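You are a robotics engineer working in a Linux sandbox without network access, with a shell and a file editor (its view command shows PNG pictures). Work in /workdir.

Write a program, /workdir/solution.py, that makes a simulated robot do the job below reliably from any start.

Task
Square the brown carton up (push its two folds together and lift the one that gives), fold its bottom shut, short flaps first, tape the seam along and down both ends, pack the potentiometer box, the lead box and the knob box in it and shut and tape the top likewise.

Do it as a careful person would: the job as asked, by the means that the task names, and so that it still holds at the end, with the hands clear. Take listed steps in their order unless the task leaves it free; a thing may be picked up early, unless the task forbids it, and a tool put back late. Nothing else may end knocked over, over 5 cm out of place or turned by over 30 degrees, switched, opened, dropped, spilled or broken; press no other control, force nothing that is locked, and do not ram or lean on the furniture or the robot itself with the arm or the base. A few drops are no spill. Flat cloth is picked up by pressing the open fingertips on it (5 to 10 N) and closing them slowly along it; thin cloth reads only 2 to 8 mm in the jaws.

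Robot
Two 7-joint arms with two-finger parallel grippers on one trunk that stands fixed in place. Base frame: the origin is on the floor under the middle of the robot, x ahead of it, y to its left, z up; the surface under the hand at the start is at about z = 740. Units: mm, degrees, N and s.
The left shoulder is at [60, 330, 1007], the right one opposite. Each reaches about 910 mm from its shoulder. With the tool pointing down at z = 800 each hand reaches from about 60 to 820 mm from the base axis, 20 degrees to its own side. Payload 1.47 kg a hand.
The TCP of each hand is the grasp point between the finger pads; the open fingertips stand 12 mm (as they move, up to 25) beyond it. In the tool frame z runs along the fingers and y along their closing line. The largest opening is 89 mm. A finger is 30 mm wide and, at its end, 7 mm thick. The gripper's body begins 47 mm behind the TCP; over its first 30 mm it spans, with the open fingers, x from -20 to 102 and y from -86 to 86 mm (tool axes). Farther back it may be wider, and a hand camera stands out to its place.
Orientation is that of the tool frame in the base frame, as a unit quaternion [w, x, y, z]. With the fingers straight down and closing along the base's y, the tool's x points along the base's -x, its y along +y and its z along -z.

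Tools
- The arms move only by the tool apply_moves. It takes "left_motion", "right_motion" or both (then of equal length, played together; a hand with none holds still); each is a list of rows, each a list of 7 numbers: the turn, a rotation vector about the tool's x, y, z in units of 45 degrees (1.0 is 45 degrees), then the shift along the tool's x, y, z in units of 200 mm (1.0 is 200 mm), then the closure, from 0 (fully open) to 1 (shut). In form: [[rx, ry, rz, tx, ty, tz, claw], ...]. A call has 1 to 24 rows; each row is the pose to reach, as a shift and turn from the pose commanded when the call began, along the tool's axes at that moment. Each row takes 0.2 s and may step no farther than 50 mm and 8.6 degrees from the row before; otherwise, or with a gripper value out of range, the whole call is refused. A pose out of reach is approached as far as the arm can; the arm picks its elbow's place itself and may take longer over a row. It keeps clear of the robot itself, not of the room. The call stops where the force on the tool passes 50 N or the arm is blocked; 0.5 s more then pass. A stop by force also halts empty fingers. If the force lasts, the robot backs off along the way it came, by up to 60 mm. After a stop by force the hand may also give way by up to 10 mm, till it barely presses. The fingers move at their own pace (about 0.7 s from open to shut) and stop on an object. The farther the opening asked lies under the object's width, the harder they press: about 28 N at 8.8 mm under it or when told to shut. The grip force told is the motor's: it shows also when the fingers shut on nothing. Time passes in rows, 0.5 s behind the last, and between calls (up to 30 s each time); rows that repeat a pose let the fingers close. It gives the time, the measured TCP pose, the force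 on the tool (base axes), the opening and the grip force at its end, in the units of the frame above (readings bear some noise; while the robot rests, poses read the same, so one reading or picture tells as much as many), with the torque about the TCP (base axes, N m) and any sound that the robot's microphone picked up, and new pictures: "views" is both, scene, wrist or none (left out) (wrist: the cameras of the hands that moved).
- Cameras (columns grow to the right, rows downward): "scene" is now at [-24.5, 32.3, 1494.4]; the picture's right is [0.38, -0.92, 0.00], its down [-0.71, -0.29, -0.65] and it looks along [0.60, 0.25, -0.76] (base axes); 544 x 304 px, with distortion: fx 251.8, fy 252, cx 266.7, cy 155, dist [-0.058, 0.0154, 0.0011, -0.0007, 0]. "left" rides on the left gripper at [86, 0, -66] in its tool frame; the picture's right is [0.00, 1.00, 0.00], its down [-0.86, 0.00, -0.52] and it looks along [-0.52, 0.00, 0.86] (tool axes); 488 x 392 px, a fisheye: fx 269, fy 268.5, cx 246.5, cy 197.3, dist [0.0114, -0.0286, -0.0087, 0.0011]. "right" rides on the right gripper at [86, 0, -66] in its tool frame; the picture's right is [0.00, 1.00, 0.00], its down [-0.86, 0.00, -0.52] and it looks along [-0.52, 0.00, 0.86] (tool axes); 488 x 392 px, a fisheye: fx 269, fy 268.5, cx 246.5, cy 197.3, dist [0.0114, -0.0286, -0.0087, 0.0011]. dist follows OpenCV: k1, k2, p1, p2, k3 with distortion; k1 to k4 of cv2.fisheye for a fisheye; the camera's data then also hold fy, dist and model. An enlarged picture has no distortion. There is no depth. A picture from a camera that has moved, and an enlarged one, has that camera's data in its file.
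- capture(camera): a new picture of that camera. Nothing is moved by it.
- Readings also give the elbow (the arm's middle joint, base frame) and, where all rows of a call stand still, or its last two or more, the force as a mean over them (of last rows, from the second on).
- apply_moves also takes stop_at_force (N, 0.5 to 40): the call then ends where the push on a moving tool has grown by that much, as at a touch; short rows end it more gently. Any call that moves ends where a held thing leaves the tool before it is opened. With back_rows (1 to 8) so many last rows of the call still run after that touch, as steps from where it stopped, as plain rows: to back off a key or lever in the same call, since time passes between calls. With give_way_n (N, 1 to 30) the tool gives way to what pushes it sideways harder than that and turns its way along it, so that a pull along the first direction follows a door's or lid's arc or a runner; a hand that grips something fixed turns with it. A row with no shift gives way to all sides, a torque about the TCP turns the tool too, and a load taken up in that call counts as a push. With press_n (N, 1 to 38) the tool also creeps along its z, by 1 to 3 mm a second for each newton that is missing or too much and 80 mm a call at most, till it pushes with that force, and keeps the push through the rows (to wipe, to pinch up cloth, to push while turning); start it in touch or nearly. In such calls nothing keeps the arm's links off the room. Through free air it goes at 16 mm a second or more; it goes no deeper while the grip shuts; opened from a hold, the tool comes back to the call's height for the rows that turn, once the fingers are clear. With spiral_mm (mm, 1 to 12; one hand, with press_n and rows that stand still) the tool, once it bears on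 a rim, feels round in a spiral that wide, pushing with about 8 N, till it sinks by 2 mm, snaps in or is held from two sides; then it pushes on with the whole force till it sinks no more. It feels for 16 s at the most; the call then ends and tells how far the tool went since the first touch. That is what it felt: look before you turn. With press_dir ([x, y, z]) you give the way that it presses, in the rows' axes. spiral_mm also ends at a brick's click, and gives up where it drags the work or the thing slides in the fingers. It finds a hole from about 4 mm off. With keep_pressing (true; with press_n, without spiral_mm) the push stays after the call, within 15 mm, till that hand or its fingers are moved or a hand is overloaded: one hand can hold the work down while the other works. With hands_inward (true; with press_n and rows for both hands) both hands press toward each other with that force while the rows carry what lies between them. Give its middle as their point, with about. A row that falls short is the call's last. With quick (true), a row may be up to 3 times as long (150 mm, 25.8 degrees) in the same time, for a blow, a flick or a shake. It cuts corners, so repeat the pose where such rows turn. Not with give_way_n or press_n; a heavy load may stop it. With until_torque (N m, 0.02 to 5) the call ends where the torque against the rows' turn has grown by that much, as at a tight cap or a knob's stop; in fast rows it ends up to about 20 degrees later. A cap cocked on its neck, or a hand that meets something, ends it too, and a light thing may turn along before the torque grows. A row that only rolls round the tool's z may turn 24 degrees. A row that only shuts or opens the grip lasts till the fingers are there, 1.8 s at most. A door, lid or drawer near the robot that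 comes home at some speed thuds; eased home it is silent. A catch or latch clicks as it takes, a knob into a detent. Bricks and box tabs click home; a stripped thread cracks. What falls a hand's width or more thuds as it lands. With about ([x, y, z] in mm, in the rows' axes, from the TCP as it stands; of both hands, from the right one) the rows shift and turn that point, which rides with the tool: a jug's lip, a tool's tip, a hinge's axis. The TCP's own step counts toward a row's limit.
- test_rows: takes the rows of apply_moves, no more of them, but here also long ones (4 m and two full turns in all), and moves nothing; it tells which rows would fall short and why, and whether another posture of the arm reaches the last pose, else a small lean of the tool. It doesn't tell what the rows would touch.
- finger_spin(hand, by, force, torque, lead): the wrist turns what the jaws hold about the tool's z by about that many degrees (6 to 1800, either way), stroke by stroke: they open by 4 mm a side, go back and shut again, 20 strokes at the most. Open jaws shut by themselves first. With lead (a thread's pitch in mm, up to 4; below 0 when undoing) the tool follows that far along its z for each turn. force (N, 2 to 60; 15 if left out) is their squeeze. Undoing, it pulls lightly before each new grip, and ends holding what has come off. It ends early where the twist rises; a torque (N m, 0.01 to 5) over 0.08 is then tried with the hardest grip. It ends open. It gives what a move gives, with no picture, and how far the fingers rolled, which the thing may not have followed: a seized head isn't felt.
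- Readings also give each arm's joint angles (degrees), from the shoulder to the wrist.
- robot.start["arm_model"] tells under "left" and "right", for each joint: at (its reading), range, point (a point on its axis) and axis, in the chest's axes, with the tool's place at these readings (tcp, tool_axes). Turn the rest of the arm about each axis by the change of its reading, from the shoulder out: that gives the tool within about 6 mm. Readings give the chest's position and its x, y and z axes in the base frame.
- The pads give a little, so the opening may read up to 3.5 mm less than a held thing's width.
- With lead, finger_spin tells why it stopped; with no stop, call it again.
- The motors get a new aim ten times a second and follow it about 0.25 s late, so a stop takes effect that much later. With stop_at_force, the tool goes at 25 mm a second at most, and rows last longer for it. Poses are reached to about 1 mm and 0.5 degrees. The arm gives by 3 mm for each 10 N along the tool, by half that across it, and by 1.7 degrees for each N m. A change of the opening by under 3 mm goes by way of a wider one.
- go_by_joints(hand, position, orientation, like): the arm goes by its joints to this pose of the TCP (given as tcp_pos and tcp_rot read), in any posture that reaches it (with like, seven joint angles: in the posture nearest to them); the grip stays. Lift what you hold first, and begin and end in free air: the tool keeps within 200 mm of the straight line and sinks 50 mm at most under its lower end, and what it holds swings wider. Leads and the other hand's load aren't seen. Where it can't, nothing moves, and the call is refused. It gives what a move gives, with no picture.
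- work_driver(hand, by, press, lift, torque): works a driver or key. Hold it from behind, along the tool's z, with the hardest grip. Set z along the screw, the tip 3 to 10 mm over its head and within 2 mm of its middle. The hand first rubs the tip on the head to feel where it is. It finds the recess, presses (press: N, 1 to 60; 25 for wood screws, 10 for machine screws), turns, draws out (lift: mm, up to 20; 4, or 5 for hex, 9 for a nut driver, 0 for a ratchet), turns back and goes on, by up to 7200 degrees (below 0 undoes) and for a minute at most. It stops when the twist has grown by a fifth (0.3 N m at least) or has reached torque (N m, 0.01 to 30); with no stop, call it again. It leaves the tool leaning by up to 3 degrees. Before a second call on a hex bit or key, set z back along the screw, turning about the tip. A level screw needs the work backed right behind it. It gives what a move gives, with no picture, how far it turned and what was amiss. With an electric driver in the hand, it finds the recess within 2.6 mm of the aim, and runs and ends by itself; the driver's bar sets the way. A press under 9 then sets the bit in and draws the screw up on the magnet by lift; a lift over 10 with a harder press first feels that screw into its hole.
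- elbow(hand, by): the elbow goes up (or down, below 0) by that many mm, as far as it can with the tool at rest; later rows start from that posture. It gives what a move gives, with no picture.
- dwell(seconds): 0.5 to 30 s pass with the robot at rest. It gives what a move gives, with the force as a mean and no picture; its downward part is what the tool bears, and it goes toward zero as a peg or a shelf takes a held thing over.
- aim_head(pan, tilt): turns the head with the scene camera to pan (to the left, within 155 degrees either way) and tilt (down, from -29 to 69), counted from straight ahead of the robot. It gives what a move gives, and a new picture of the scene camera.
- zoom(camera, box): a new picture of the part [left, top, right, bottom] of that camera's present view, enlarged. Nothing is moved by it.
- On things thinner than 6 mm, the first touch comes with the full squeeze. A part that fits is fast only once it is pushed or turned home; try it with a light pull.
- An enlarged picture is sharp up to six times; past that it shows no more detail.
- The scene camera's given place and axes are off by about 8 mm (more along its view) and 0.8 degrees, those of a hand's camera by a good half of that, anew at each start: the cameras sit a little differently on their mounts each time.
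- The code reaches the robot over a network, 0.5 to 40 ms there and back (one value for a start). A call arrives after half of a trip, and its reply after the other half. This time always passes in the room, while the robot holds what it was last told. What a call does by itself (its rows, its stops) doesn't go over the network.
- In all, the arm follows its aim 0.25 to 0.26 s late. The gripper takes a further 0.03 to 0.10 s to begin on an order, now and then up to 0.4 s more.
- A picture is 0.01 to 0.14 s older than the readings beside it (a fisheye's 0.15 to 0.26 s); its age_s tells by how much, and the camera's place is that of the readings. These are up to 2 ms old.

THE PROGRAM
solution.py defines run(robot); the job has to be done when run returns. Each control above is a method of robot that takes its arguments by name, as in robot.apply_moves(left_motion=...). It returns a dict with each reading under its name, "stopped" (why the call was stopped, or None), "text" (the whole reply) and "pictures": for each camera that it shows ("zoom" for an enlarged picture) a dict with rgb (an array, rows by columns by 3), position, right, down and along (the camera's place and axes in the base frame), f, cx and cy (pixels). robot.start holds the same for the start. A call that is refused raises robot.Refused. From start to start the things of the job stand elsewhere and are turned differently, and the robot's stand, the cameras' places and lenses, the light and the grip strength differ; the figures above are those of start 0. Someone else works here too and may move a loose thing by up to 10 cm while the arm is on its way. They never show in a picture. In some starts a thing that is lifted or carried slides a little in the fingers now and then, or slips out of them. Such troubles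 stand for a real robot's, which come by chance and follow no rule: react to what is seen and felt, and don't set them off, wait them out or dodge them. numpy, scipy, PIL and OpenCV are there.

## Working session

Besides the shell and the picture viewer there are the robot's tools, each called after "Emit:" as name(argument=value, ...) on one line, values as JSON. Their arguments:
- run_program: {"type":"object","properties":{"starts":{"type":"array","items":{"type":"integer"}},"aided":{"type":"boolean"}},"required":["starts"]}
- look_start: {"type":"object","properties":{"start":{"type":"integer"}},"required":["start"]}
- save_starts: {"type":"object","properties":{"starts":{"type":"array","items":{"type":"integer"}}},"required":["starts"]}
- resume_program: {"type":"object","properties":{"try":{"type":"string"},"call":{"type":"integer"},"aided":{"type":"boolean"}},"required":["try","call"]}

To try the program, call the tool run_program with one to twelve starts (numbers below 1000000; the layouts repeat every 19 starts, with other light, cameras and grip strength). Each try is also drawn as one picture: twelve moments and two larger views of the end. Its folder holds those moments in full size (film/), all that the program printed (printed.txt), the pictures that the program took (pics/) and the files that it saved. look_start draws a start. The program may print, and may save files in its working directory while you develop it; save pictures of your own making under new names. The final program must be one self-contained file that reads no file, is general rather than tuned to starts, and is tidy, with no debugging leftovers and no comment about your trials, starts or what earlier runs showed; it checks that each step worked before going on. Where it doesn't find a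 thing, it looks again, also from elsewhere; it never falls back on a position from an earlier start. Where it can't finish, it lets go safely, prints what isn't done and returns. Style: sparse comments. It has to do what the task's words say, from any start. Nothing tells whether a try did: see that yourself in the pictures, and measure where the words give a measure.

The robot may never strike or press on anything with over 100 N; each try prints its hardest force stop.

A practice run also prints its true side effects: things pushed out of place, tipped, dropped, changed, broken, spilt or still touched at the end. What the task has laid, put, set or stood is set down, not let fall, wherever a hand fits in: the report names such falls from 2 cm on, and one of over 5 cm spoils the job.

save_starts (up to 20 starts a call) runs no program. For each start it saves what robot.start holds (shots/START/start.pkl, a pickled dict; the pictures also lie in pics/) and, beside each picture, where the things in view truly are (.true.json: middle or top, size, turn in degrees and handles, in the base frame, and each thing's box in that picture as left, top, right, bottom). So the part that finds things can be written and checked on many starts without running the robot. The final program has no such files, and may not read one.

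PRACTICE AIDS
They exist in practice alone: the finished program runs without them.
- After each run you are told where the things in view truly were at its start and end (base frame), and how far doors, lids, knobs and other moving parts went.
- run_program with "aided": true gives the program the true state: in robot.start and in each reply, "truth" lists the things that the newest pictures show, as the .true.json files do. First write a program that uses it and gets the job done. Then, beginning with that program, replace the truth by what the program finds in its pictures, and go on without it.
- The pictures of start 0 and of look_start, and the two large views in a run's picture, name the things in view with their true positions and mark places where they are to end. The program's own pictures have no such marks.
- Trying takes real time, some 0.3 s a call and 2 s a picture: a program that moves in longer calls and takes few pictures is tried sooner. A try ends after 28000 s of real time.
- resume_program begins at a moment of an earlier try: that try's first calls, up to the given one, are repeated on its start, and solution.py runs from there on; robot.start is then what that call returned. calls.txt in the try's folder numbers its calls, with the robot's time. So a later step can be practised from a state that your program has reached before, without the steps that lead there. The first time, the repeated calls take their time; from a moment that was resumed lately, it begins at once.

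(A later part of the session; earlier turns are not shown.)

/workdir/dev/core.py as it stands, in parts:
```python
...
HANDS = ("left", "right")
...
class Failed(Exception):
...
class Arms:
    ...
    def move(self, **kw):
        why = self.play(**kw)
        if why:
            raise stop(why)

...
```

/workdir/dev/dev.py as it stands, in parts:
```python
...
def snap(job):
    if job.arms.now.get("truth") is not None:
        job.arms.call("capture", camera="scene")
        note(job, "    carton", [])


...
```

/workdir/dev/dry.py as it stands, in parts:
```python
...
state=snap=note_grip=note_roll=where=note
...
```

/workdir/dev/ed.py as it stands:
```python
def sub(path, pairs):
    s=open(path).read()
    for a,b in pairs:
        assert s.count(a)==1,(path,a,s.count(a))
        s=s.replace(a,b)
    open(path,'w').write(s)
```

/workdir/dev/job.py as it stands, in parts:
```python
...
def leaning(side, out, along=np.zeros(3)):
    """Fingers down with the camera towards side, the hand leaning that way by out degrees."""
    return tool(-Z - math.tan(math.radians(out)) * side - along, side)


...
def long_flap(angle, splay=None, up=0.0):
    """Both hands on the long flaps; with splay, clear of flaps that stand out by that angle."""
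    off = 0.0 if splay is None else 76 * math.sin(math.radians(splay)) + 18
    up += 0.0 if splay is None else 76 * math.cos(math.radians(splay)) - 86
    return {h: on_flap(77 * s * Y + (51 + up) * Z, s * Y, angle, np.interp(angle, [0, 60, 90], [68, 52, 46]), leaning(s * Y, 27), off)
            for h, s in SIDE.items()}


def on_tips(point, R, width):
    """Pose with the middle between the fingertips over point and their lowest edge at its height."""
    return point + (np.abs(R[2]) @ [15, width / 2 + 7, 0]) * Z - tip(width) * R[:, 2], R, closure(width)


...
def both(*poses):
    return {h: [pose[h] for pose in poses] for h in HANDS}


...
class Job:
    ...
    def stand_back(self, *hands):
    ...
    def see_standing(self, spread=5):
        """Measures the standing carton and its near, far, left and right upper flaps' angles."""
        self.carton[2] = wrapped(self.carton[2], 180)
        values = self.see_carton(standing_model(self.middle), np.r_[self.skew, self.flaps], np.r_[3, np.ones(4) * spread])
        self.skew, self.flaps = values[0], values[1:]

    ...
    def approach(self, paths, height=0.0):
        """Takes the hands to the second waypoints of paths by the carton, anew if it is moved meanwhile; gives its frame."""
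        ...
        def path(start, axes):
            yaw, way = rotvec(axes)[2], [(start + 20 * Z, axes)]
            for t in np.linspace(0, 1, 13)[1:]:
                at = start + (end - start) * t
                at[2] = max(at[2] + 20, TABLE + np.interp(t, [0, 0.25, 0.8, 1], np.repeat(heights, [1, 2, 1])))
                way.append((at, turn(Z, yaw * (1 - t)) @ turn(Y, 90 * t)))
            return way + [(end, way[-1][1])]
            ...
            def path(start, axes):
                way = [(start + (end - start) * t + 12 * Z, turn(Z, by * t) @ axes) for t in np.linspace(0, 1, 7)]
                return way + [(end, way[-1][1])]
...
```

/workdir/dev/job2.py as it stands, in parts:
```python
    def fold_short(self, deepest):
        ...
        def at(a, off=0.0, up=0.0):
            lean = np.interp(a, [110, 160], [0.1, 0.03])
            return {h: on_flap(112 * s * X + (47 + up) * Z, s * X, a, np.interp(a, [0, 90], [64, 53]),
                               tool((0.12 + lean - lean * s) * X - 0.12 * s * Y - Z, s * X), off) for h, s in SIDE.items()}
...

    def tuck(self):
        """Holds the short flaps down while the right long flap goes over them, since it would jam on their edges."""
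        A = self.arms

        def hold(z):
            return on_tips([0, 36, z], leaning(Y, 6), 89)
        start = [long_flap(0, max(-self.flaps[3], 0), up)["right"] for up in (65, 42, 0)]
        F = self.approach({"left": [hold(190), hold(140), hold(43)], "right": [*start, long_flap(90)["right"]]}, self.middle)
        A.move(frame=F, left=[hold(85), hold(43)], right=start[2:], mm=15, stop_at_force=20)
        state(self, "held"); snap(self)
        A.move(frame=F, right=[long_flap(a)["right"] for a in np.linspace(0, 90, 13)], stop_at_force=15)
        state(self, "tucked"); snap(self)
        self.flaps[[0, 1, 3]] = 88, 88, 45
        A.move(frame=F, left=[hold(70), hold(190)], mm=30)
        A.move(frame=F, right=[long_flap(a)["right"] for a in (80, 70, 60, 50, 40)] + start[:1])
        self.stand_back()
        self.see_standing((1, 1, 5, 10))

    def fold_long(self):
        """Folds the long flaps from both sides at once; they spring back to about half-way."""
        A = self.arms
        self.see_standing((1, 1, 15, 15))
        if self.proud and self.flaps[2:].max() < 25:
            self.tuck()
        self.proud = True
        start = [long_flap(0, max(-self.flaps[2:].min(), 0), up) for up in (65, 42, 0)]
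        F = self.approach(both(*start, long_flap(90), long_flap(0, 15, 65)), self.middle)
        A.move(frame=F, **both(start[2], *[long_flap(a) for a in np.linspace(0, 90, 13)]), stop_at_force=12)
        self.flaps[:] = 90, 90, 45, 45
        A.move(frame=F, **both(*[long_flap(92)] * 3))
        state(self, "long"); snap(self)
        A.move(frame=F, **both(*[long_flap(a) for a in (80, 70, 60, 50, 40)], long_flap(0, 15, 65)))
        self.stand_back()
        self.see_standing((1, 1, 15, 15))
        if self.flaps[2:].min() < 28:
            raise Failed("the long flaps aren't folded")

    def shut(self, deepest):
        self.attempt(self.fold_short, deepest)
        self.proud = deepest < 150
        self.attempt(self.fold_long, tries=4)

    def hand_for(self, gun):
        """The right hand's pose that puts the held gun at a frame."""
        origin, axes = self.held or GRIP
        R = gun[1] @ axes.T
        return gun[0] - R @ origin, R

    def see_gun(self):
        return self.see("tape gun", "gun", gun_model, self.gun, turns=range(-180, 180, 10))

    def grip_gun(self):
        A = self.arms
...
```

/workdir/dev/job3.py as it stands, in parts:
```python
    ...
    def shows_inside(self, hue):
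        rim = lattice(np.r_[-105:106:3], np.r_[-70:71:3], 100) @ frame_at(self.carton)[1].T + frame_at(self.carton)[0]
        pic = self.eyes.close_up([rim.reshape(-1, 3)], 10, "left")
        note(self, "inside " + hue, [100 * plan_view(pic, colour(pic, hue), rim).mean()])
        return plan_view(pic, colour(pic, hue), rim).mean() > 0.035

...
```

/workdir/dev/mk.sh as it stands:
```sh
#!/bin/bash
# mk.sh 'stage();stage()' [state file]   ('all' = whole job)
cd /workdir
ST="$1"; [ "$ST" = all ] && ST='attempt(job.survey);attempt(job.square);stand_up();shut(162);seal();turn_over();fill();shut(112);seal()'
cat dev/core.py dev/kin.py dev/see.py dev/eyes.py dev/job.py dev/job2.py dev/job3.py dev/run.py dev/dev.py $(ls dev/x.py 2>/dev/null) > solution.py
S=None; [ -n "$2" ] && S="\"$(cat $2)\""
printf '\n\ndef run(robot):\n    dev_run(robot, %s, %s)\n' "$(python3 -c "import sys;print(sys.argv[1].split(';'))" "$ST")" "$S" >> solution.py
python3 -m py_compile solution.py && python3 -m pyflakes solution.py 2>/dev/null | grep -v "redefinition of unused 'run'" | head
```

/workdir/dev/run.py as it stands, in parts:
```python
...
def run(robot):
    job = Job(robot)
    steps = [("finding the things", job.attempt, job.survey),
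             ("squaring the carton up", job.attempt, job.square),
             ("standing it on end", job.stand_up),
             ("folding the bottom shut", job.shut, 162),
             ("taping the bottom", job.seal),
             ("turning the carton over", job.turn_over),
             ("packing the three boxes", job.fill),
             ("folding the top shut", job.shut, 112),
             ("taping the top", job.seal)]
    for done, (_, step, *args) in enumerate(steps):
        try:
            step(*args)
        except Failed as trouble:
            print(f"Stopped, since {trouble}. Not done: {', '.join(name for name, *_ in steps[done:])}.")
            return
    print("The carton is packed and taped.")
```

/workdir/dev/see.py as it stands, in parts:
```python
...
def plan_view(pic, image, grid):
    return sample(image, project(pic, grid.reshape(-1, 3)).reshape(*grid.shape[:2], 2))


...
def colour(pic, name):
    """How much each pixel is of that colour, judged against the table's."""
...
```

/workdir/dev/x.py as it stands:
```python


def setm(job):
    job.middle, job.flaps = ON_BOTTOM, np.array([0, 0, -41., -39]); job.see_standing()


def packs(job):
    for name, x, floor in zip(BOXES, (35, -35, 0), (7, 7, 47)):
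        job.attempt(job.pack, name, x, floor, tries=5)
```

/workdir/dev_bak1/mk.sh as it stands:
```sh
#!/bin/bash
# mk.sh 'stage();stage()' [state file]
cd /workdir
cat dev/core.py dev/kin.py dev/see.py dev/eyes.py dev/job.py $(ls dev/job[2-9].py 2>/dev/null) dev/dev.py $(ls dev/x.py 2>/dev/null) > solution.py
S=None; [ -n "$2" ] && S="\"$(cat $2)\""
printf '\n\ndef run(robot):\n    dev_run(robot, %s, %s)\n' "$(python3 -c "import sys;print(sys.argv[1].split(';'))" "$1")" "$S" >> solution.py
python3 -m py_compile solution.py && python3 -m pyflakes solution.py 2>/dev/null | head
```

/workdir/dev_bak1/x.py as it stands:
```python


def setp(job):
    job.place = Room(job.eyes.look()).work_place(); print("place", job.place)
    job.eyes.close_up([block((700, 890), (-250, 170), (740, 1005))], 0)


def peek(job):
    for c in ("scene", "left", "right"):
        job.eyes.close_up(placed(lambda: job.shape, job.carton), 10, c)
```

Emit:
resume_program(try="049_start3", call=307, aided=true)

```text
start 3: the program ran to its end; ended at 763 s after 152 calls; force stops 0; side effects: none; picture: runs/052_start3/film.png
truly, at the start (base frame, mm): brown carton middle [418.0, 37.0, 742.0], turned -90.0 degrees; potentiometer box middle [280.0, 212.0, 760.0], turned 80.0 degrees; brown carton inside top [373.0, 37.0, 818.0], turned -90.0 degrees; lead box middle [473.0, 255.0, 760.0], turned 47.0 degrees; knob box middle [639.0, 287.0, 760.0], turned -114.0 degrees; brown carton left top flap middle [503.0, 73.0, 748.0], turned to 0.0 degrees (shut 90.0, open 0.0); brown carton front top flap middle [507.0, 37.0, 742.0], turned to 0.0 degrees (shut 90.0, open 0.0); brown carton left wall middle [418.0, 73.0, 748.0], turned to 2.0 degrees (shut 90.0, open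 0.0); brown carton back top flap middle [507.0, -113.0, 751.0], turned to 0.0 degrees (shut 90.0, open 0.0); brown carton back wall middle [418.0, -112.0, 751.0], turned to 178.0 degrees (shut 90.0, open 0.0); brown carton left bottom flap middle [333.0, 73.0, 748.0], turned to 0.0 degrees (shut 90.0, open 0.0); brown carton front bottom flap middle [329.0, 37.0, 742.0], turned to 0.0 degrees (shut 90.0, open 0.0); brown carton back bottom flap middle [329.0, -112.0, 751.0], turned to 0.0 degrees (shut 90.0, open 0.0); carton leaflet middle [797.0, -38.0, 873.0], turned -90.0 degrees; red tape gun middle [447.0, -374.0, 769.0], turned 10.0 degrees
truly, at the end (base frame, mm): brown carton middle [526.0, -151.0, 792.0], turned -178.0 degrees; knob box middle [523.0, -72.0, 806.0], turned -86.0 degrees; brown carton front top flap middle [525.0, -128.0, 873.0], turned to 38.3 degrees (shut 90.0, open 0.0); brown carton right top flap middle [448.0, -77.0, 843.0], turned to 84.2 degrees (shut 90.0, open 0.0); brown carton back top flap middle [517.0, -1.0, 881.0], turned to 4.4 degrees (shut 90.0, open 0.0)
truly, parts that move: brown carton left top flap turns from 90 (shut) to 0 (open) degrees: 0 at the start, -0.2 to 99.5 on the way, 87.2 at the end; brown carton front top flap turns from 90 (shut) to 0 (open) degrees: 0 at the start, -39.8 to 77.6 on the way, 38.3 at the end; brown carton left wall turns from 90 (shut) to 0 (open) degrees: 2 at the start, 2 to 88.7 on the way, 88.7 at the end; brown carton back top flap turns from 90 (shut) to 0 (open) degrees: 0 at the start, -41.3 to 14.9 on the way, 4.4 at the end; brown carton back wall turns from 90 (shut) to 0 (open) degrees: 178 at the start, 91.3 to 178 on the way, 91.3 at the end; brown carton left bottom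 flap turns from 90 (shut) to 0 (open) degrees: 0 at the start, 0 to 89.8 on the way, 89.7 at the end; brown carton front bottom flap turns from 90 (shut) to 0 (open) degrees: 0 at the start, 0 to 90.1 on the way, 90 at the end; brown carton back bottom flap turns from 90 (shut) to 0 (open) degrees: 0 at the start, 0 to 90 on the way, 90 at the end
w=87 [0.70]
carton [516.4, 32.6, -0.2, 2.6, 88.0, 88.0, -42.1, 38.1] btf=-41 ftf=39 rtf=83 [0.75]
unmoved? scene 0.75 [0.1, -0.1, -0.0] [0.75]
  long t=705 l e[-1, -2, 0] F[0.1, 1.9, 0.0] w0 r e[2, -2, -1] F[0.0, 0.4, 2.3] w0
    carton [] true [517. -30. 792.] front [ 522. -107.] yaw -179.0 bbf=90 btf=-0 bw=92 ftf=38 lbf=90 ltf=88 lw=88 rbf=90 rtf=83 rw=88 [0.75]
carton [513.8, -29.8, 1.1, 2.3, 90.0, 90.0, -2.8, 44.4] btf=-2 ftf=38 rtf=83 [0.64]
Trouble: the long flaps aren't folded
    at fold_long:1095 call 429
  trouble t=711 l e[0, 0, 0] F[0.1, 1.3, -0.4] w89 r e[0, 0, -1] F[0.5, 0.6, -0.2] w89
carton [515.7, -30.0, 1.5, 2.4, 90.0, 90.0, -1.6, 37.1] btf=-2 ftf=38 rtf=83 [0.73]
unmoved? scene 0.73 [-0.2, -0.0, 0.0] [0.73]
Trouble: a move was stopped: stopped in row 6 (left hand): the force on the tool changed by as much as was asked; the commanded pose now lies on the row's line, as far along as the tool got
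    at fold_long:1087 move:189 call 435
  trouble t=722 l e[0, 0, 0] F[0.7, 0.5, 2.7] w0 r e[0, 0, 0] F[-0.2, 1.6, 0.8] w0
carton [517.4, -40.8, 1.6, 1.7, 90.0, 90.0, -2.8, 34.8] btf=-4 ftf=36 rtf=83 [0.76]
unmoved? scene 0.76 [0.0, 0.0, 0.1] [0.76]
Trouble: a move was stopped: stopped in row 6 (left hand): the force on the tool changed by as much as was asked; the commanded pose now lies on the row's line, as far along as the tool got
    at fold_long:1087 move:189 call 445
  trouble t=738 l e[0, 0, 0] F[-0.5, 1.5, 2.1] w0 r e[0, 0, 0] F[0.1, -0.1, -0.8] w0
carton [518.8, -51.3, 1.2, 1.2, 90.0, 90.0, -0.0, 34.1] btf=-1 ftf=34 rtf=83 [0.77]
unmoved? scene 0.78 [-0.2, -0.1, 0.0] [0.78]
Trouble: a move was stopped: stopped in row 8 (left hand): the force on the tool changed by as much as was asked; the commanded pose now lies on the row's line, as far along as the tool got
    at fold_long:1087 move:189 call 455
  trouble t=756 l e[0, 0, 0] F[0.8, 1.3, 0.5] w0 r e[0, 0, 0] F[-0.8, -0.3, 0.4] w0
FAILED ['File "solution.py", line 740, in attempt', 'File "solution.py", line 734, in attempt', 'File "solution.py", line 1087, in fold_long', 'File "solution.py", line 189, in move'] <run_path>.Failed: a move was stopped: stopped in row 8 (left hand): the force on the tool changed by as much as was asked; the commanded pose now lies on the row's line, as far along as the tool got
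  failed t=763 l e[0, 0, 0] F[0.2, -0.4, 0.7] w88 r e[0, 1, -1] F[0.9, -0.1, -0.2] w89
[ 126.4   15.4 -131.2   83.8   12.2  106.1   87.5] [ 12.   -8.8  -2.8  84.   -0.3 104.8  98.8]
```

```bash
cd /workdir; sed -n '1,/long t=/p' runs/052_start3/printed.txt | cut -c1-170
```

```text
== 0_setm: call 308 t=503
carton [516.8, 32.4, -0.7, 2.5, 0.0, 0.7, -41.7, -39.7] btf=-41 ftf=-40 rtf=0 [0.65]
== 1_packs: call 309 t=503
carton [516.7, 32.3, -0.8, 2.5, 0.0, 0.9, -41.7, -39.5] btf=-41 ftf=-40 rtf=0 [0.65]
inside blue [0.0] [0.65]
potentiometer box [279.9, 223.2, 81.8] true [278.0, 224.0, 760.0] 82.0 [0.93]
unmoved? left 0.92 [-1.3, 0.2, -0.3] [0.92]
  gripped t=518 l e[1, -2, 2] F[-0.2, -0.4, -0.5] w52 r e[1, 1, 0] F[-0.2, 0.0, 0.6] w89
unmoved? scene 0.47 [0.1, 0.1, 0.1] [0.47]
  in t=533 l e[0, -2, 2] F[-1.1, -0.8, 3.9] w52 r e[0, 1, 0] F[0.0, 0.3, -0.6] w89
  down 8.5 t=535 l e[0, 0, 0] F[-0.3, 0.2, -0.3] w52 r e[0, 1, 0] F[-0.9, -0.1, -0.2] w89
carton [518.6, 32.6, -0.6, 2.7, 0.0, 0.9, -41.5, -39.5] btf=-41 ftf=-40 rtf=0 [0.66]
inside blue [6.199999809265137] [0.66]
carton [518.6, 32.6, -0.7, 2.5, 0.0, 1.1, -41.6, -39.6] btf=-41 ftf=-40 rtf=0 [0.64]
inside red [0.0] [0.64]
lead box [473.9, 255.7, 46.4] true [473.0, 258.0, 760.0] 46.0 [0.91]
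unmoved? left 0.93 [-1.0, 3.6, -0.2] [0.93]
  gripped t=560 l e[4, -2, -1] F[-1.4, 0.8, 0.3] w51 r e[0, 1, 0] F[-0.5, 0.2, 0.8] w89
unmoved? scene 0.48 [-0.0, 0.2, 0.3] [0.48]
  in t=573 l e[2, -1, 0] F[0.2, -0.5, -1.3] w51 r e[0, 1, 0] F[0.3, 0.9, 0.9] w89
  down 9.4 t=575 l e[0, 0, 0] F[-1.6, -0.6, 0.4] w51 r e[0, 1, 0] F[-0.8, -0.5, 0.7] w89
carton [517.5, 32.2, -0.5, 2.7, 0.0, 0.9, -41.4, -39.5] btf=-41 ftf=-40 rtf=-1 [0.67]
inside red [7.599999904632568] [0.67]
carton [517.5, 32.3, -0.5, 2.5, 0.0, 0.9, -41.6, -39.6] btf=-41 ftf=-40 rtf=-1 [0.65]
inside yellow [0.0] [0.65]
knob box [638.8, 284.5, 66.4] true [639.0, 287.0, 760.0] -114.0 [0.91]
unmoved? left 0.92 [-1.3, 3.2, -0.3] [0.92]
  gripped t=602 l e[0, 1, 0] F[-0.1, -1.1, 1.8] w51 r e[0, 1, 0] F[-0.4, -0.8, 0.5] w89
unmoved? scene 0.55 [-0.3, -0.0, 0.0] [0.55]
  in t=613 l e[1, 1, 1] F[0.2, -0.8, -0.4] w51 r e[0, 1, 0] F[0.4, 0.0, 0.0] w89
  down 4.8 t=615 l e[0, 0, 0] F[0.1, 0.8, 0.9] w51 r e[0, 1, 0] F[-0.2, 0.2, -0.5] w89
carton [517.4, 32.2, -0.6, 2.5, 0.0, 1.0, -41.4, -39.3] btf=-41 ftf=-40 rtf=-1 [0.65]
inside yellow [10.300000190734863] [0.65]
== 2_shut112: call 381 t=624
carton [517.5, 32.3, -0.5, 2.5, 0.0, 0.9, -41.4, -39.4] btf=-41 ftf=-40 rtf=-1 [0.65]
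unmoved? scene 0.40 [-0.1, 0.2, 0.0] [0.40]
  short t=645 l e[0, -2, 6] F[-2.5, -0.9, 4.1] w0 r e[3, 1, 1] F[-1.1, 1.0, 4.0] w0
    carton [] true [518.  33. 792.] front [521. -44.] yaw 180.0 bbf=90 btf=-41 bw=93 ftf=-40 lbf=90 ltf=99 lw=87 rbf=90 rtf=106 rw=87 [0.40]
carton [516.5, 32.1, -0.3, 2.7, 61.6, 62.6, -42.7, -40.7] btf=-41 ftf=-40 rtf=61 [0.76]
carton [516.5, 31.8, -0.3, 2.8, 61.6, 62.6, -43.1, -40.4] btf=-41 ftf=-40 rtf=61 [0.76]
unmoved? scene 0.70 [0.0, 0.0, 0.0] [0.70]
  held t=671 l e[3, -1, 0] F[0.1, 0.5, 3.7] w90 r e[0, 2, -2] F[-0.6, -1.2, 0.6] w0
    carton [] true [518.  33. 792.] front [521. -44.] yaw 180.0 bbf=90 btf=-41 bw=93 fbf=90 ftf=-40 lbf=90 ltf=95 lw=87 rbf=90 rtf=92 rw=87 [0.70]
  tucked t=679 l e[2, -1, 0] F[-0.2, 0.2, 3.7] w90 r e[2, 3, 6] F[1.0, 1.6, 9.0] w0
    carton [] true [518.  33. 792.] front [521. -44.] yaw 180.0 bbf=90 btf=-41 bw=93 fbf=90 ftf=77 lbf=90 ltf=95 lw=87 rbf=90 rtf=93 rw=87 [0.70]
carton [516.4, 32.6, -0.2, 2.6, 88.0, 88.0, -42.1, 38.1] btf=-41 ftf=39 rtf=83 [0.75]
unmoved? scene 0.75 [0.1, -0.1, -0.0] [0.75]
  long t=705 l e[-1, -2, 0] F[0.1, 1.9, 0.0] w0 r e[2, -2, -1] F[0.0, 0.4, 2.3] w0
```

View /workdir/runs/052_start3/film.png

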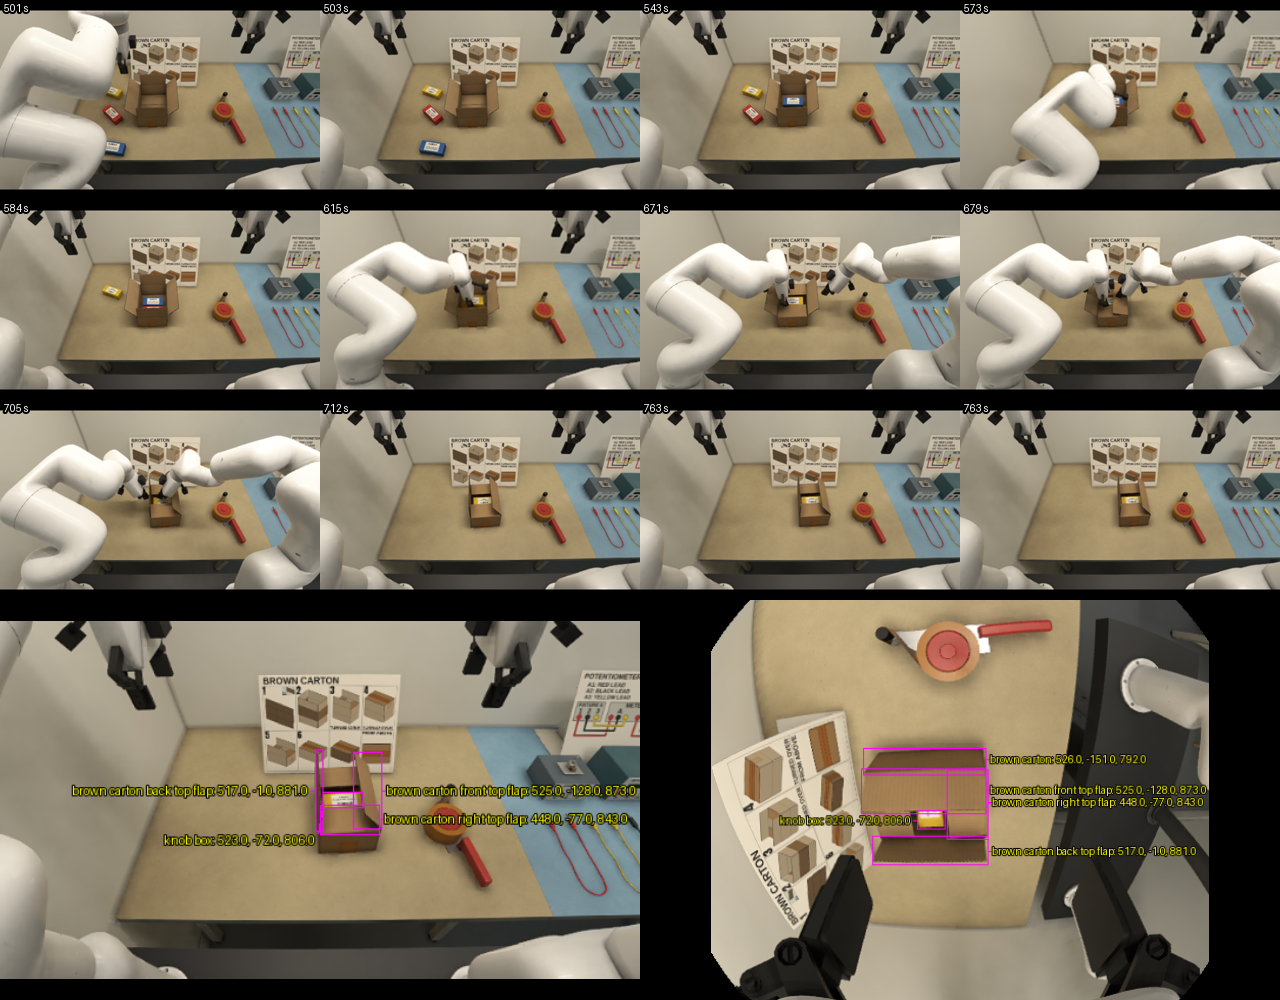

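```bash
cd /workdir; python3 - <<'E'
import sys; sys.path.insert(0,'dev')
from ed import sub
s=open('dev/job2.py').read()
a=s.index("    def tuck(self"); b=s.index("    def shut(self")
s=s[:a]+'''    def fold_long(self):
        """Folds the long flaps, which spring back to about half-way. They jam on the edges of short flaps that
        stand proud, so such flaps are held down, first by a hand and then by the first long flap."""
        A = self.arms
        self.see_standing((1, 1, 15, 15))
        in_turn, self.proud = self.proud, True
        by_hand = in_turn and self.flaps[2:].max() < 25
        start = [long_flap(0, max(-self.flaps[2:].min(), 0), up) for up in (65, 42, 0)]
        arc = both(start[2], *[long_flap(a) for a in np.linspace(0, 98, 14)], long_flap(98))
        paths = both(*start, long_flap(90), long_flap(0, 15, 65))
        hold = [on_tips([0, 36, z], leaning(Y, 6), 89) for z in (190, 140, 85, 43)]
        if by_hand:
            paths["left"] = [*hold, hold[0], *paths["left"]]
        F = self.approach(paths, self.middle)
        if by_hand:
            A.move(frame=F, left=hold[2:], mm=15, stop_at_force=20)
            A.move(frame=F, right=arc["right"], stop_at_force=18)
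            state(self, "tucked"); snap(self)
            A.move(frame=F, left=hold[2::-1] + paths["left"][5:7], mm=30)
            A.move(frame=F, left=arc["left"], stop_at_force=18)
        elif in_turn:
            for h in HANDS[::1 if self.flaps[2] > self.flaps[3] else -1]:
                A.move(frame=F, **{h: arc[h]}, stop_at_force=18)
        else:
            A.move(frame=F, **arc, stop_at_force=16)
        self.flaps[:] = 90, 90, 45, 45
        state(self, "long"); snap(self)
        A.move(frame=F, **both(*[long_flap(a) for a in (80, 70, 60, 50, 40)], long_flap(0, 15, 65)))
        self.stand_back()
        self.see_standing((1, 1, 15, 15))
        if self.flaps[2:].min() < 28:
            raise Failed("the long flaps aren't folded")

'''+s[b:]
open('dev/job2.py','w').write(s)
sub('dev/job2.py',[("[110, 160], [0.1, 0.03]","[110, 165], [0.1, 0]")])
sub('dev/run.py',[("job.shut, 162","job.shut, 168")])
sub('dev/job3.py',[("[100 * plan_view(pic, colour(pic, hue), rim).mean()]","[100.0 * float(plan_view(pic, colour(pic, hue), rim).mean())]"),(".mean() > 0.035",".mean() > 0.02")])
E
sed -i 's/shut(162)/shut(168)/' dev/mk.sh dev/dry.py
python3 dev/dry.py 3 '[(515,35)]' 2>&1 | grep shut; dev/mk.sh 'shut(112);seal()' runs/052_start3/state_2_shut112.txt; sed -n 380,382p runs/052_start3/calls.txt
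```

```text
shut         wall 438 lim 338 739 miss   1 gap  11 mast 211 low 1120 sink 1080 step 12   46s 18 calls 
shut         wall 438 lim 338 736 miss   1 gap  23 mast 151 low 1073 sink 1078 step 11   56s 21 calls 
380 623.9 s zoom
381 623.9 s zoom
382 627.4 s go_by_joints
```

Emit:
resume_program(try="052_start3", call=380, aided=true)

```text
start 3: the program ran to its end; ended at 636 s after 42 calls; force stops 0; side effects: none; picture: runs/053_start3/film.png
truly, at the start (base frame, mm): brown carton middle [418.0, 37.0, 742.0], turned -90.0 degrees; potentiometer box middle [280.0, 212.0, 760.0], turned 80.0 degrees; brown carton inside top [373.0, 37.0, 818.0], turned -90.0 degrees; lead box middle [473.0, 255.0, 760.0], turned 47.0 degrees; knob box middle [639.0, 287.0, 760.0], turned -114.0 degrees; brown carton left top flap middle [503.0, 73.0, 748.0], turned to 0.0 degrees (shut 90.0, open 0.0); brown carton front top flap middle [507.0, 37.0, 742.0], turned to 0.0 degrees (shut 90.0, open 0.0); brown carton left wall middle [418.0, 73.0, 748.0], turned to 2.0 degrees (shut 90.0, open 0.0); brown carton back top flap middle [507.0, -113.0, 751.0], turned to 0.0 degrees (shut 90.0, open 0.0); brown carton back wall middle [418.0, -112.0, 751.0], turned to 178.0 degrees (shut 90.0, open 0.0); brown carton left bottom flap middle [333.0, 73.0, 748.0], turned to 0.0 degrees (shut 90.0, open 0.0); brown carton front bottom flap middle [329.0, 37.0, 742.0], turned to 0.0 degrees (shut 90.0, open 0.0); brown carton back bottom flap middle [329.0, -112.0, 751.0], turned to 0.0 degrees (shut 90.0, open 0.0); carton leaflet middle [797.0, -38.0, 873.0], turned -90.0 degrees; red tape gun middle [447.0, -374.0, 769.0], turned 10.0 degrees
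truly, at the end (base frame, mm): brown carton middle [479.0, -159.0, 742.0], turned 175.0 degrees; potentiometer box middle [552.0, 36.0, 760.0], turned 89.0 degrees; lead box middle [483.0, 35.0, 760.0], turned 88.0 degrees; knob box middle [519.0, 33.0, 800.0], turned -91.0 degrees; brown carton back top flap middle [470.0, -247.0, 895.0], turned to 0.8 degrees (shut 90.0, open 0.0); brown carton back wall middle [477.0, -159.0, 895.0], turned to 90.7 degrees (shut 90.0, open 0.0); brown carton back bottom flap middle [483.0, -85.0, 865.0], turned to 51.9 degrees (shut 90.0, open 0.0); brown carton right top flap middle [360.0, -234.0, 818.0], turned to 0.1 degrees (shut 90.0, open 0.0); brown carton left top flap middle [583.0, -252.0, 819.0], turned to -0.0 degrees (shut 90.0, open 0.0); brown carton right wall middle [367.0, -150.0, 819.0], turned to 89.3 degrees (shut 90.0, open 0.0); brown carton right bottom flap middle [408.0, -110.0, 819.0], turned to 96.5 degrees (shut 90.0, open 0.0); brown carton left wall middle [590.0, -167.0, 819.0], turned to 89.3 degrees (shut 90.0, open 0.0); brown carton left bottom flap middle [555.0, -116.0, 818.0], turned to 86.7 degrees (shut 90.0, open 0.0)
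truly, parts that move: brown carton left top flap turns from 90 (shut) to 0 (open) degrees: 0 at the start, 0 to 0 on the way, -0 at the end; brown carton front top flap turns from 90 (shut) to 0 (open) degrees: 0 at the start, -0.2 to 1.3 on the way, 1.3 at the end; brown carton left wall turns from 90 (shut) to 0 (open) degrees: 2 at the start, 2 to 90.1 on the way, 89.3 at the end; brown carton back top flap turns from 90 (shut) to 0 (open) degrees: 0 at the start, 0 to 0.8 on the way, 0.8 at the end; brown carton back wall turns from 90 (shut) to 0 (open) degrees: 178 at the start, 89.9 to 178 on the way, 90.7 at the end; brown carton left bottom flap turns from 90 (shut) to 0 (open) degrees: 0 at the start, 0 to 87.6 on the way, 86.7 at the end; brown carton front bottom flap turns from 90 (shut) to 0 (open) degrees: 0 at the start, 0 to 59.4 on the way, 40.9 at the end; brown carton back bottom flap turns from 90 (shut) to 0 (open) degrees: 0 at the start, 0 to 52.9 on the way, 51.9 at the end
== 0_shut112: call 381 t=632
carton [473.9, -163.6, -4.5, -0.5, -0.3, 5.5, -41.8, -50.7] true [ 478.  -159.   818.5] front [ 479. -159.] yaw 175.0 bbf=52 btf=1 bw=91 lbf=87 lw=89 rbf=96 rtf=0 rw=89 [0.46]
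Trouble: the left hand can't reach its work
    at fold_short:1048 approach:801 prepare:127 call 391
  trouble t=632 l e[0, 0, -1] F[-0.5, -0.4, 0.7] w89 r e[0, 0, 0] F[-0.3, 0.1, 0.5] w89
carton [475.1, -165.1, -4.6, -0.5, 0.0, 8.5, -41.8, -58.9] true [ 478.  -159.   818.5] front [ 479. -159.] yaw 175.0 bbf=52 btf=1 bw=91 lbf=87 lw=89 rbf=96 rtf=0 rw=89 [0.47]
Trouble: the left hand can't reach its work
    at fold_short:1048 approach:801 prepare:127 call 401
  trouble t=632 l e[0, 0, -1] F[-0.5, -0.4, 0.7] w89 r e[0, 0, 0] F[-0.3, 0.1, 0.5] w89
Trouble: the carton can't be seen as expected
    at fold_short:1041 see_standing:784 see_carton:777 see:771 call 422
  trouble t=632 l e[0, 0, -1] F[-0.5, -0.4, 0.7] w89 r e[0, 0, 0] F[-0.3, 0.1, 0.5] w89
FAILED ['File "solution.py", line 1041, in fold_short', 'File "solution.py", line 784, in see_standing', 'File "solution.py", line 777, in see_carton', 'File "solution.py", line 771, in see'] <run_path>.Failed: the carton can't be seen as expected
  failed t=632 l e[0, 0, -1] F[-0.5, -0.4, 0.7] w89 r e[0, 0, 0] F[-0.3, 0.1, 0.5] w89
[ 126.    15.8 -131.    84.1   12.2  105.8   87.6] [ 12.9  -8.7  -3.5  84.1  -0.6 104.8  99. ]
```

```bash
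cd /workdir; for r in 049 050 051 053; do sed -n '180,190p' runs/${r}_start3/calls.txt | awk '{printf "%s:%s ", $1,$2}'; echo; done; ls runs/053_start3/film
```

```text
180:272.8 181:275.4 182:276.7 183:277.9 184:281.7 185:285.4 186:288.0 187:288.0 188:290.3 189:291.4 190:291.5 
180:272.8 181:275.4 182:276.7 183:278.0 184:280.1 185:283.6 186:286.1 187:286.2 188:288.5 189:289.8 190:289.8 
180:272.8 181:275.4 182:276.7 183:277.9 184:281.7 185:285.4 186:288.0 187:288.0 188:290.3 189:291.4 190:291.5 
180:272.8 181:275.4 182:276.7 183:277.9 184:281.7 185:285.4 186:288.0 187:288.0 188:290.3 189:291.4 190:291.5 
00_507s.png
01_534s.png
02_534s.png
03_562s.png
04_601s.png
05_632s.png
06_632s.png
07_633s.png
08_635s.png
09_636s.png
10_636s.png
11_636s.png
```

```bash
cd /workdir
sed -i 's/    job.middle, job.flaps = ON_BOTTOM/    job.eyes.look(); job.middle, job.flaps = ON_BOTTOM/' dev/x.py; dev/mk.sh 'setm(job);packs(job);shut(112);seal()' runs/049_start3/state_end.txt
```

```text
(no output)
```

Emit:
resume_program(try="049_start3", call=307, aided=true)

```text
start 3: the program ran to its end; ended at 724 s after 219 calls; force stops 0; side effects: none; picture: runs/054_start3/film.png
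truly, at the start (base frame, mm): brown carton middle [418.0, 37.0, 742.0], turned -90.0 degrees; potentiometer box middle [280.0, 212.0, 760.0], turned 80.0 degrees; brown carton inside top [373.0, 37.0, 818.0], turned -90.0 degrees; lead box middle [473.0, 255.0, 760.0], turned 47.0 degrees; knob box middle [639.0, 287.0, 760.0], turned -114.0 degrees; brown carton left top flap middle [503.0, 73.0, 748.0], turned to 0.0 degrees (shut 90.0, open 0.0); brown carton front top flap middle [507.0, 37.0, 742.0], turned to 0.0 degrees (shut 90.0, open 0.0); brown carton left wall middle [418.0, 73.0, 748.0], turned to 2.0 degrees (shut 90.0, open 0.0); brown carton back top flap middle [507.0, -113.0, 751.0], turned to 0.0 degrees (shut 90.0, open 0.0); brown carton back wall middle [418.0, -112.0, 751.0], turned to 178.0 degrees (shut 90.0, open 0.0); brown carton left bottom flap middle [333.0, 73.0, 748.0], turned to 0.0 degrees (shut 90.0, open 0.0); brown carton front bottom flap middle [329.0, 37.0, 742.0], turned to 0.0 degrees (shut 90.0, open 0.0); brown carton back bottom flap middle [329.0, -112.0, 751.0], turned to 0.0 degrees (shut 90.0, open 0.0); carton leaflet middle [797.0, -38.0, 873.0], turned -90.0 degrees; red tape gun middle [447.0, -374.0, 769.0], turned 10.0 degrees
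truly, at the end (base frame, mm): brown carton middle [516.0, -44.0, 792.0], turned 180.0 degrees; potentiometer box middle [552.0, 32.0, 767.0], turned 88.0 degrees; brown carton inside top [516.0, 33.0, 748.0], turned 180.0 degrees; lead box middle [478.0, 33.0, 767.0], turned 89.0 degrees; knob box middle [718.0, 299.0, 766.0], turned -93.0 degrees; brown carton back top flap middle [510.0, 135.0, 872.0], turned to -41.2 degrees (shut 90.0, open 0.0); brown carton front top flap middle [515.0, -68.0, 872.0], turned to -39.7 degrees (shut 90.0, open 0.0); brown carton right top flap middle [401.0, 33.0, 877.0], turned to -0.5 degrees (shut 90.0, open 0.0)
truly, parts that move: brown carton left top flap turns from 90 (shut) to 0 (open) degrees: 0 at the start, 0 to 0 on the way, -0 at the end; brown carton front top flap turns from 90 (shut) to 0 (open) degrees: 0 at the start, -39.8 to 0 on the way, -39.7 at the end; brown carton left wall turns from 90 (shut) to 0 (open) degrees: 2 at the start, 2 to 87.4 on the way, 87.4 at the end; brown carton back top flap turns from 90 (shut) to 0 (open) degrees: 0 at the start, -41.3 to 0 on the way, -41.2 at the end; brown carton back wall turns from 90 (shut) to 0 (open) degrees: 178 at the start, 92.6 to 178 on the way, 92.6 at the end; brown carton left bottom flap turns from 90 (shut) to 0 (open) degrees: 0 at the start, 0 to 89.8 on the way, 89.8 at the end; brown carton front bottom flap turns from 90 (shut) to 0 (open) degrees: 0 at the start, 0 to 90.1 on the way, 90.1 at the end; brown carton back bottom flap turns from 90 (shut) to 0 (open) degrees: 0 at the start, 0 to 90 on the way, 90 at the end
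pped t=666 l e[2, 1, -2] F[-0.1, -0.9, -0.1] w51 r e[0, 1, 0] F[0.2, 0.1, -0.9] w89
unmoved? scene 0.46 [0.1, 0.0, 0.1] [0.46]
  in t=680 l e[-2, 1, -1] F[-0.3, -0.5, -0.3] w51 r e[0, 1, 0] F[0.3, -0.2, 0.1] w89
  down -1.5 t=682 l e[0, 0, 0] F[0.2, -0.7, -0.4] w51 r e[0, 1, 0] F[0.0, 0.1, -0.1] w89
carton [512.4, 32.3, -0.5, 2.7, 0.0, 1.1, -41.2, -39.5] btf=-41 ftf=-40 rtf=-0 [0.66]
inside red [7.5] [0.66]
carton [512.6, 32.2, -0.5, 2.5, 0.0, 1.0, -41.5, -39.6] btf=-41 ftf=-40 rtf=-0 [0.66]
inside yellow [0.0] [0.66]
knob box [638.8, 284.5, 66.5] true [639.0, 287.0, 760.0] -114.0 [0.91]
unmoved? left 0.92 [-2.0, 3.7, -0.3] [0.92]
  gripped t=707 l e[0, 1, -5] F[0.6, 0.5, -0.4] w0 r e[0, 1, 0] F[0.3, -0.1, -0.8] w89
Trouble: the knob box can't be seen as expected
    at pack:1341 grip_box:1308 see:771 call 442
  trouble t=718 l e[0, 0, 0] F[0.0, 0.0, 0.3] w89 r e[0, 1, 0] F[0.2, 0.4, -0.4] w89
carton [512.5, 32.1, -0.5, 2.4, 0.0, 1.1, -41.4, -39.5] btf=-41 ftf=-40 rtf=-0 [0.68]
inside yellow [0.0] [0.68]
Trouble: the knob box can't be seen as expected
    at pack:1341 grip_box:1308 see:771 call 463
  trouble t=718 l e[0, 0, 0] F[0.0, 0.0, 0.3] w89 r e[0, 1, 0] F[0.2, 0.4, -0.4] w89
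carton [512.4, 32.1, -0.6, 2.5, 0.0, 1.2, -41.4, -39.5] btf=-41 ftf=-40 rtf=-0 [0.67]
inside yellow [0.0] [0.67]
Trouble: the knob box can't be seen as expected
    at pack:1341 grip_box:1308 see:771 call 484
  trouble t=718 l e[0, 0, 0] F[0.0, 0.0, 0.3] w89 r e[0, 1, 0] F[0.2, 0.4, -0.4] w89
carton [512.4, 32.1, -0.6, 2.5, 0.0, 1.2, -41.4, -39.4] btf=-41 ftf=-40 rtf=-0 [0.67]
inside yellow [0.0] [0.67]
Trouble: the knob box can't be seen as expected
    at pack:1341 grip_box:1308 see:771 call 505
  trouble t=718 l e[0, 0, 0] F[0.0, 0.0, 0.3] w89 r e[0, 1, 0] F[0.2, 0.4, -0.4] w89
carton [512.5, 32.1, -0.5, 2.5, 0.0, 1.2, -41.3, -39.5] btf=-41 ftf=-40 rtf=-0 [0.67]
inside yellow [0.0] [0.67]
Trouble: the knob box can't be seen as expected
    at pack:1341 grip_box:1308 see:771 call 526
  trouble t=718 l e[0, 0, 0] F[0.0, 0.0, 0.3] w89 r e[0, 1, 0] F[0.2, 0.4, -0.4] w89
FAILED ['File "solution.py", line 734, in attempt', 'File "solution.py", line 1341, in pack', 'File "solution.py", line 1308, in grip_box', 'File "solution.py", line 771, in see'] <run_path>.Failed: the knob box can't be seen as expected
  failed t=718 l e[0, 0, 0] F[0.0, 0.0, 0.3] w89 r e[0, 1, 0] F[0.2, 0.4, -0.4] w89
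[ 125.9   15.5 -130.7   83.8   12.   106.    87.6] [ 13.   -8.6  -3.6  83.9  -0.4 104.7  99.2]
```

```bash
cd /workdir; sed -n '1,/Trouble: the knob/p' runs/054_start3/printed.txt | grep -v "^carton\|^inside" | cut -c1-190
```

```text
== 0_setm: call 308 t=503
== 1_packs: call 310 t=503
potentiometer box [279.9, 223.2, 81.7] true [278.0, 224.0, 760.0] 82.0 [0.93]
unmoved? left 0.92 [-1.4, 0.8, -0.3] [0.92]
  gripped t=519 l e[0, -2, 2] F[0.4, 0.3, -0.5] w52 r e[1, 1, 0] F[-0.1, 0.4, 1.3] w89
unmoved? scene 0.48 [0.0, 0.2, 0.0] [0.48]
  in t=535 l e[-1, -2, -2] F[0.2, -0.4, -1.4] w52 r e[0, 1, 0] F[0.1, 0.1, 0.3] w89
  down 2.1 t=537 l e[0, 0, 0] F[0.2, -0.6, 2.0] w52 r e[0, 1, 0] F[0.0, 0.0, -0.1] w89
lead box [473.9, 255.7, 46.4] true [473.0, 258.0, 760.0] 46.0 [0.91]
unmoved? left 0.93 [-0.6, 3.7, -0.2] [0.93]
  gripped t=564 l e[4, 1, 0] F[-0.2, 0.0, 1.8] w51 r e[0, 1, 0] F[-0.4, 0.1, 0.2] w89
unmoved? scene 0.46 [-0.2, -0.1, 0.1] [0.46]
Trouble: a move was stopped: stopped in row 12 (left hand): the force on the tool changed by as much as was asked; the commanded pose now lies on the row's line, as far along as the tool got
    at pack:1348 move:189 call 352
  trouble t=577 l e[0, 0, 0] F[0.1, 0.9, -1.5] w51 r e[0, 1, 0] F[-0.2, -0.1, 0.2] w89
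lead box [473.1, 252.7, 46.4] true [472.0, 254.0, 760.0] 47.0 [0.91]
unmoved? left 0.93 [-0.8, 3.7, -0.2] [0.93]
  gripped t=617 l e[0, -1, -2] F[0.8, -0.4, -0.5] w51 r e[0, 1, 0] F[0.3, 0.1, 0.4] w89
unmoved? scene 0.45 [-0.1, 0.1, 0.1] [0.45]
Trouble: a move was stopped: stopped in row 7 (left hand): the force on the tool changed by as much as was asked; the commanded pose now lies on the row's line, as far along as the tool got
    at pack:1348 move:189 call 377
  trouble t=629 l e[0, 0, 0] F[-0.6, 0.0, 0.5] w51 r e[0, 1, 0] F[0.4, 0.2, -0.7] w89
lead box [473.8, 250.0, 46.5] true [473.0, 252.0, 760.0] 47.0 [0.91]
unmoved? left 0.93 [-0.9, 3.2, -0.3] [0.93]
  gripped t=666 l e[2, 1, -2] F[-0.1, -0.9, -0.1] w51 r e[0, 1, 0] F[0.2, 0.1, -0.9] w89
unmoved? scene 0.46 [0.1, 0.0, 0.1] [0.46]
  in t=680 l e[-2, 1, -1] F[-0.3, -0.5, -0.3] w51 r e[0, 1, 0] F[0.3, -0.2, 0.1] w89
  down -1.5 t=682 l e[0, 0, 0] F[0.2, -0.7, -0.4] w51 r e[0, 1, 0] F[0.0, 0.1, -0.1] w89
knob box [638.8, 284.5, 66.5] true [639.0, 287.0, 760.0] -114.0 [0.91]
unmoved? left 0.92 [-2.0, 3.7, -0.3] [0.92]
  gripped t=707 l e[0, 1, -5] F[0.6, 0.5, -0.4] w0 r e[0, 1, 0] F[0.3, -0.1, -0.8] w89
Trouble: the knob box can't be seen as expected
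```

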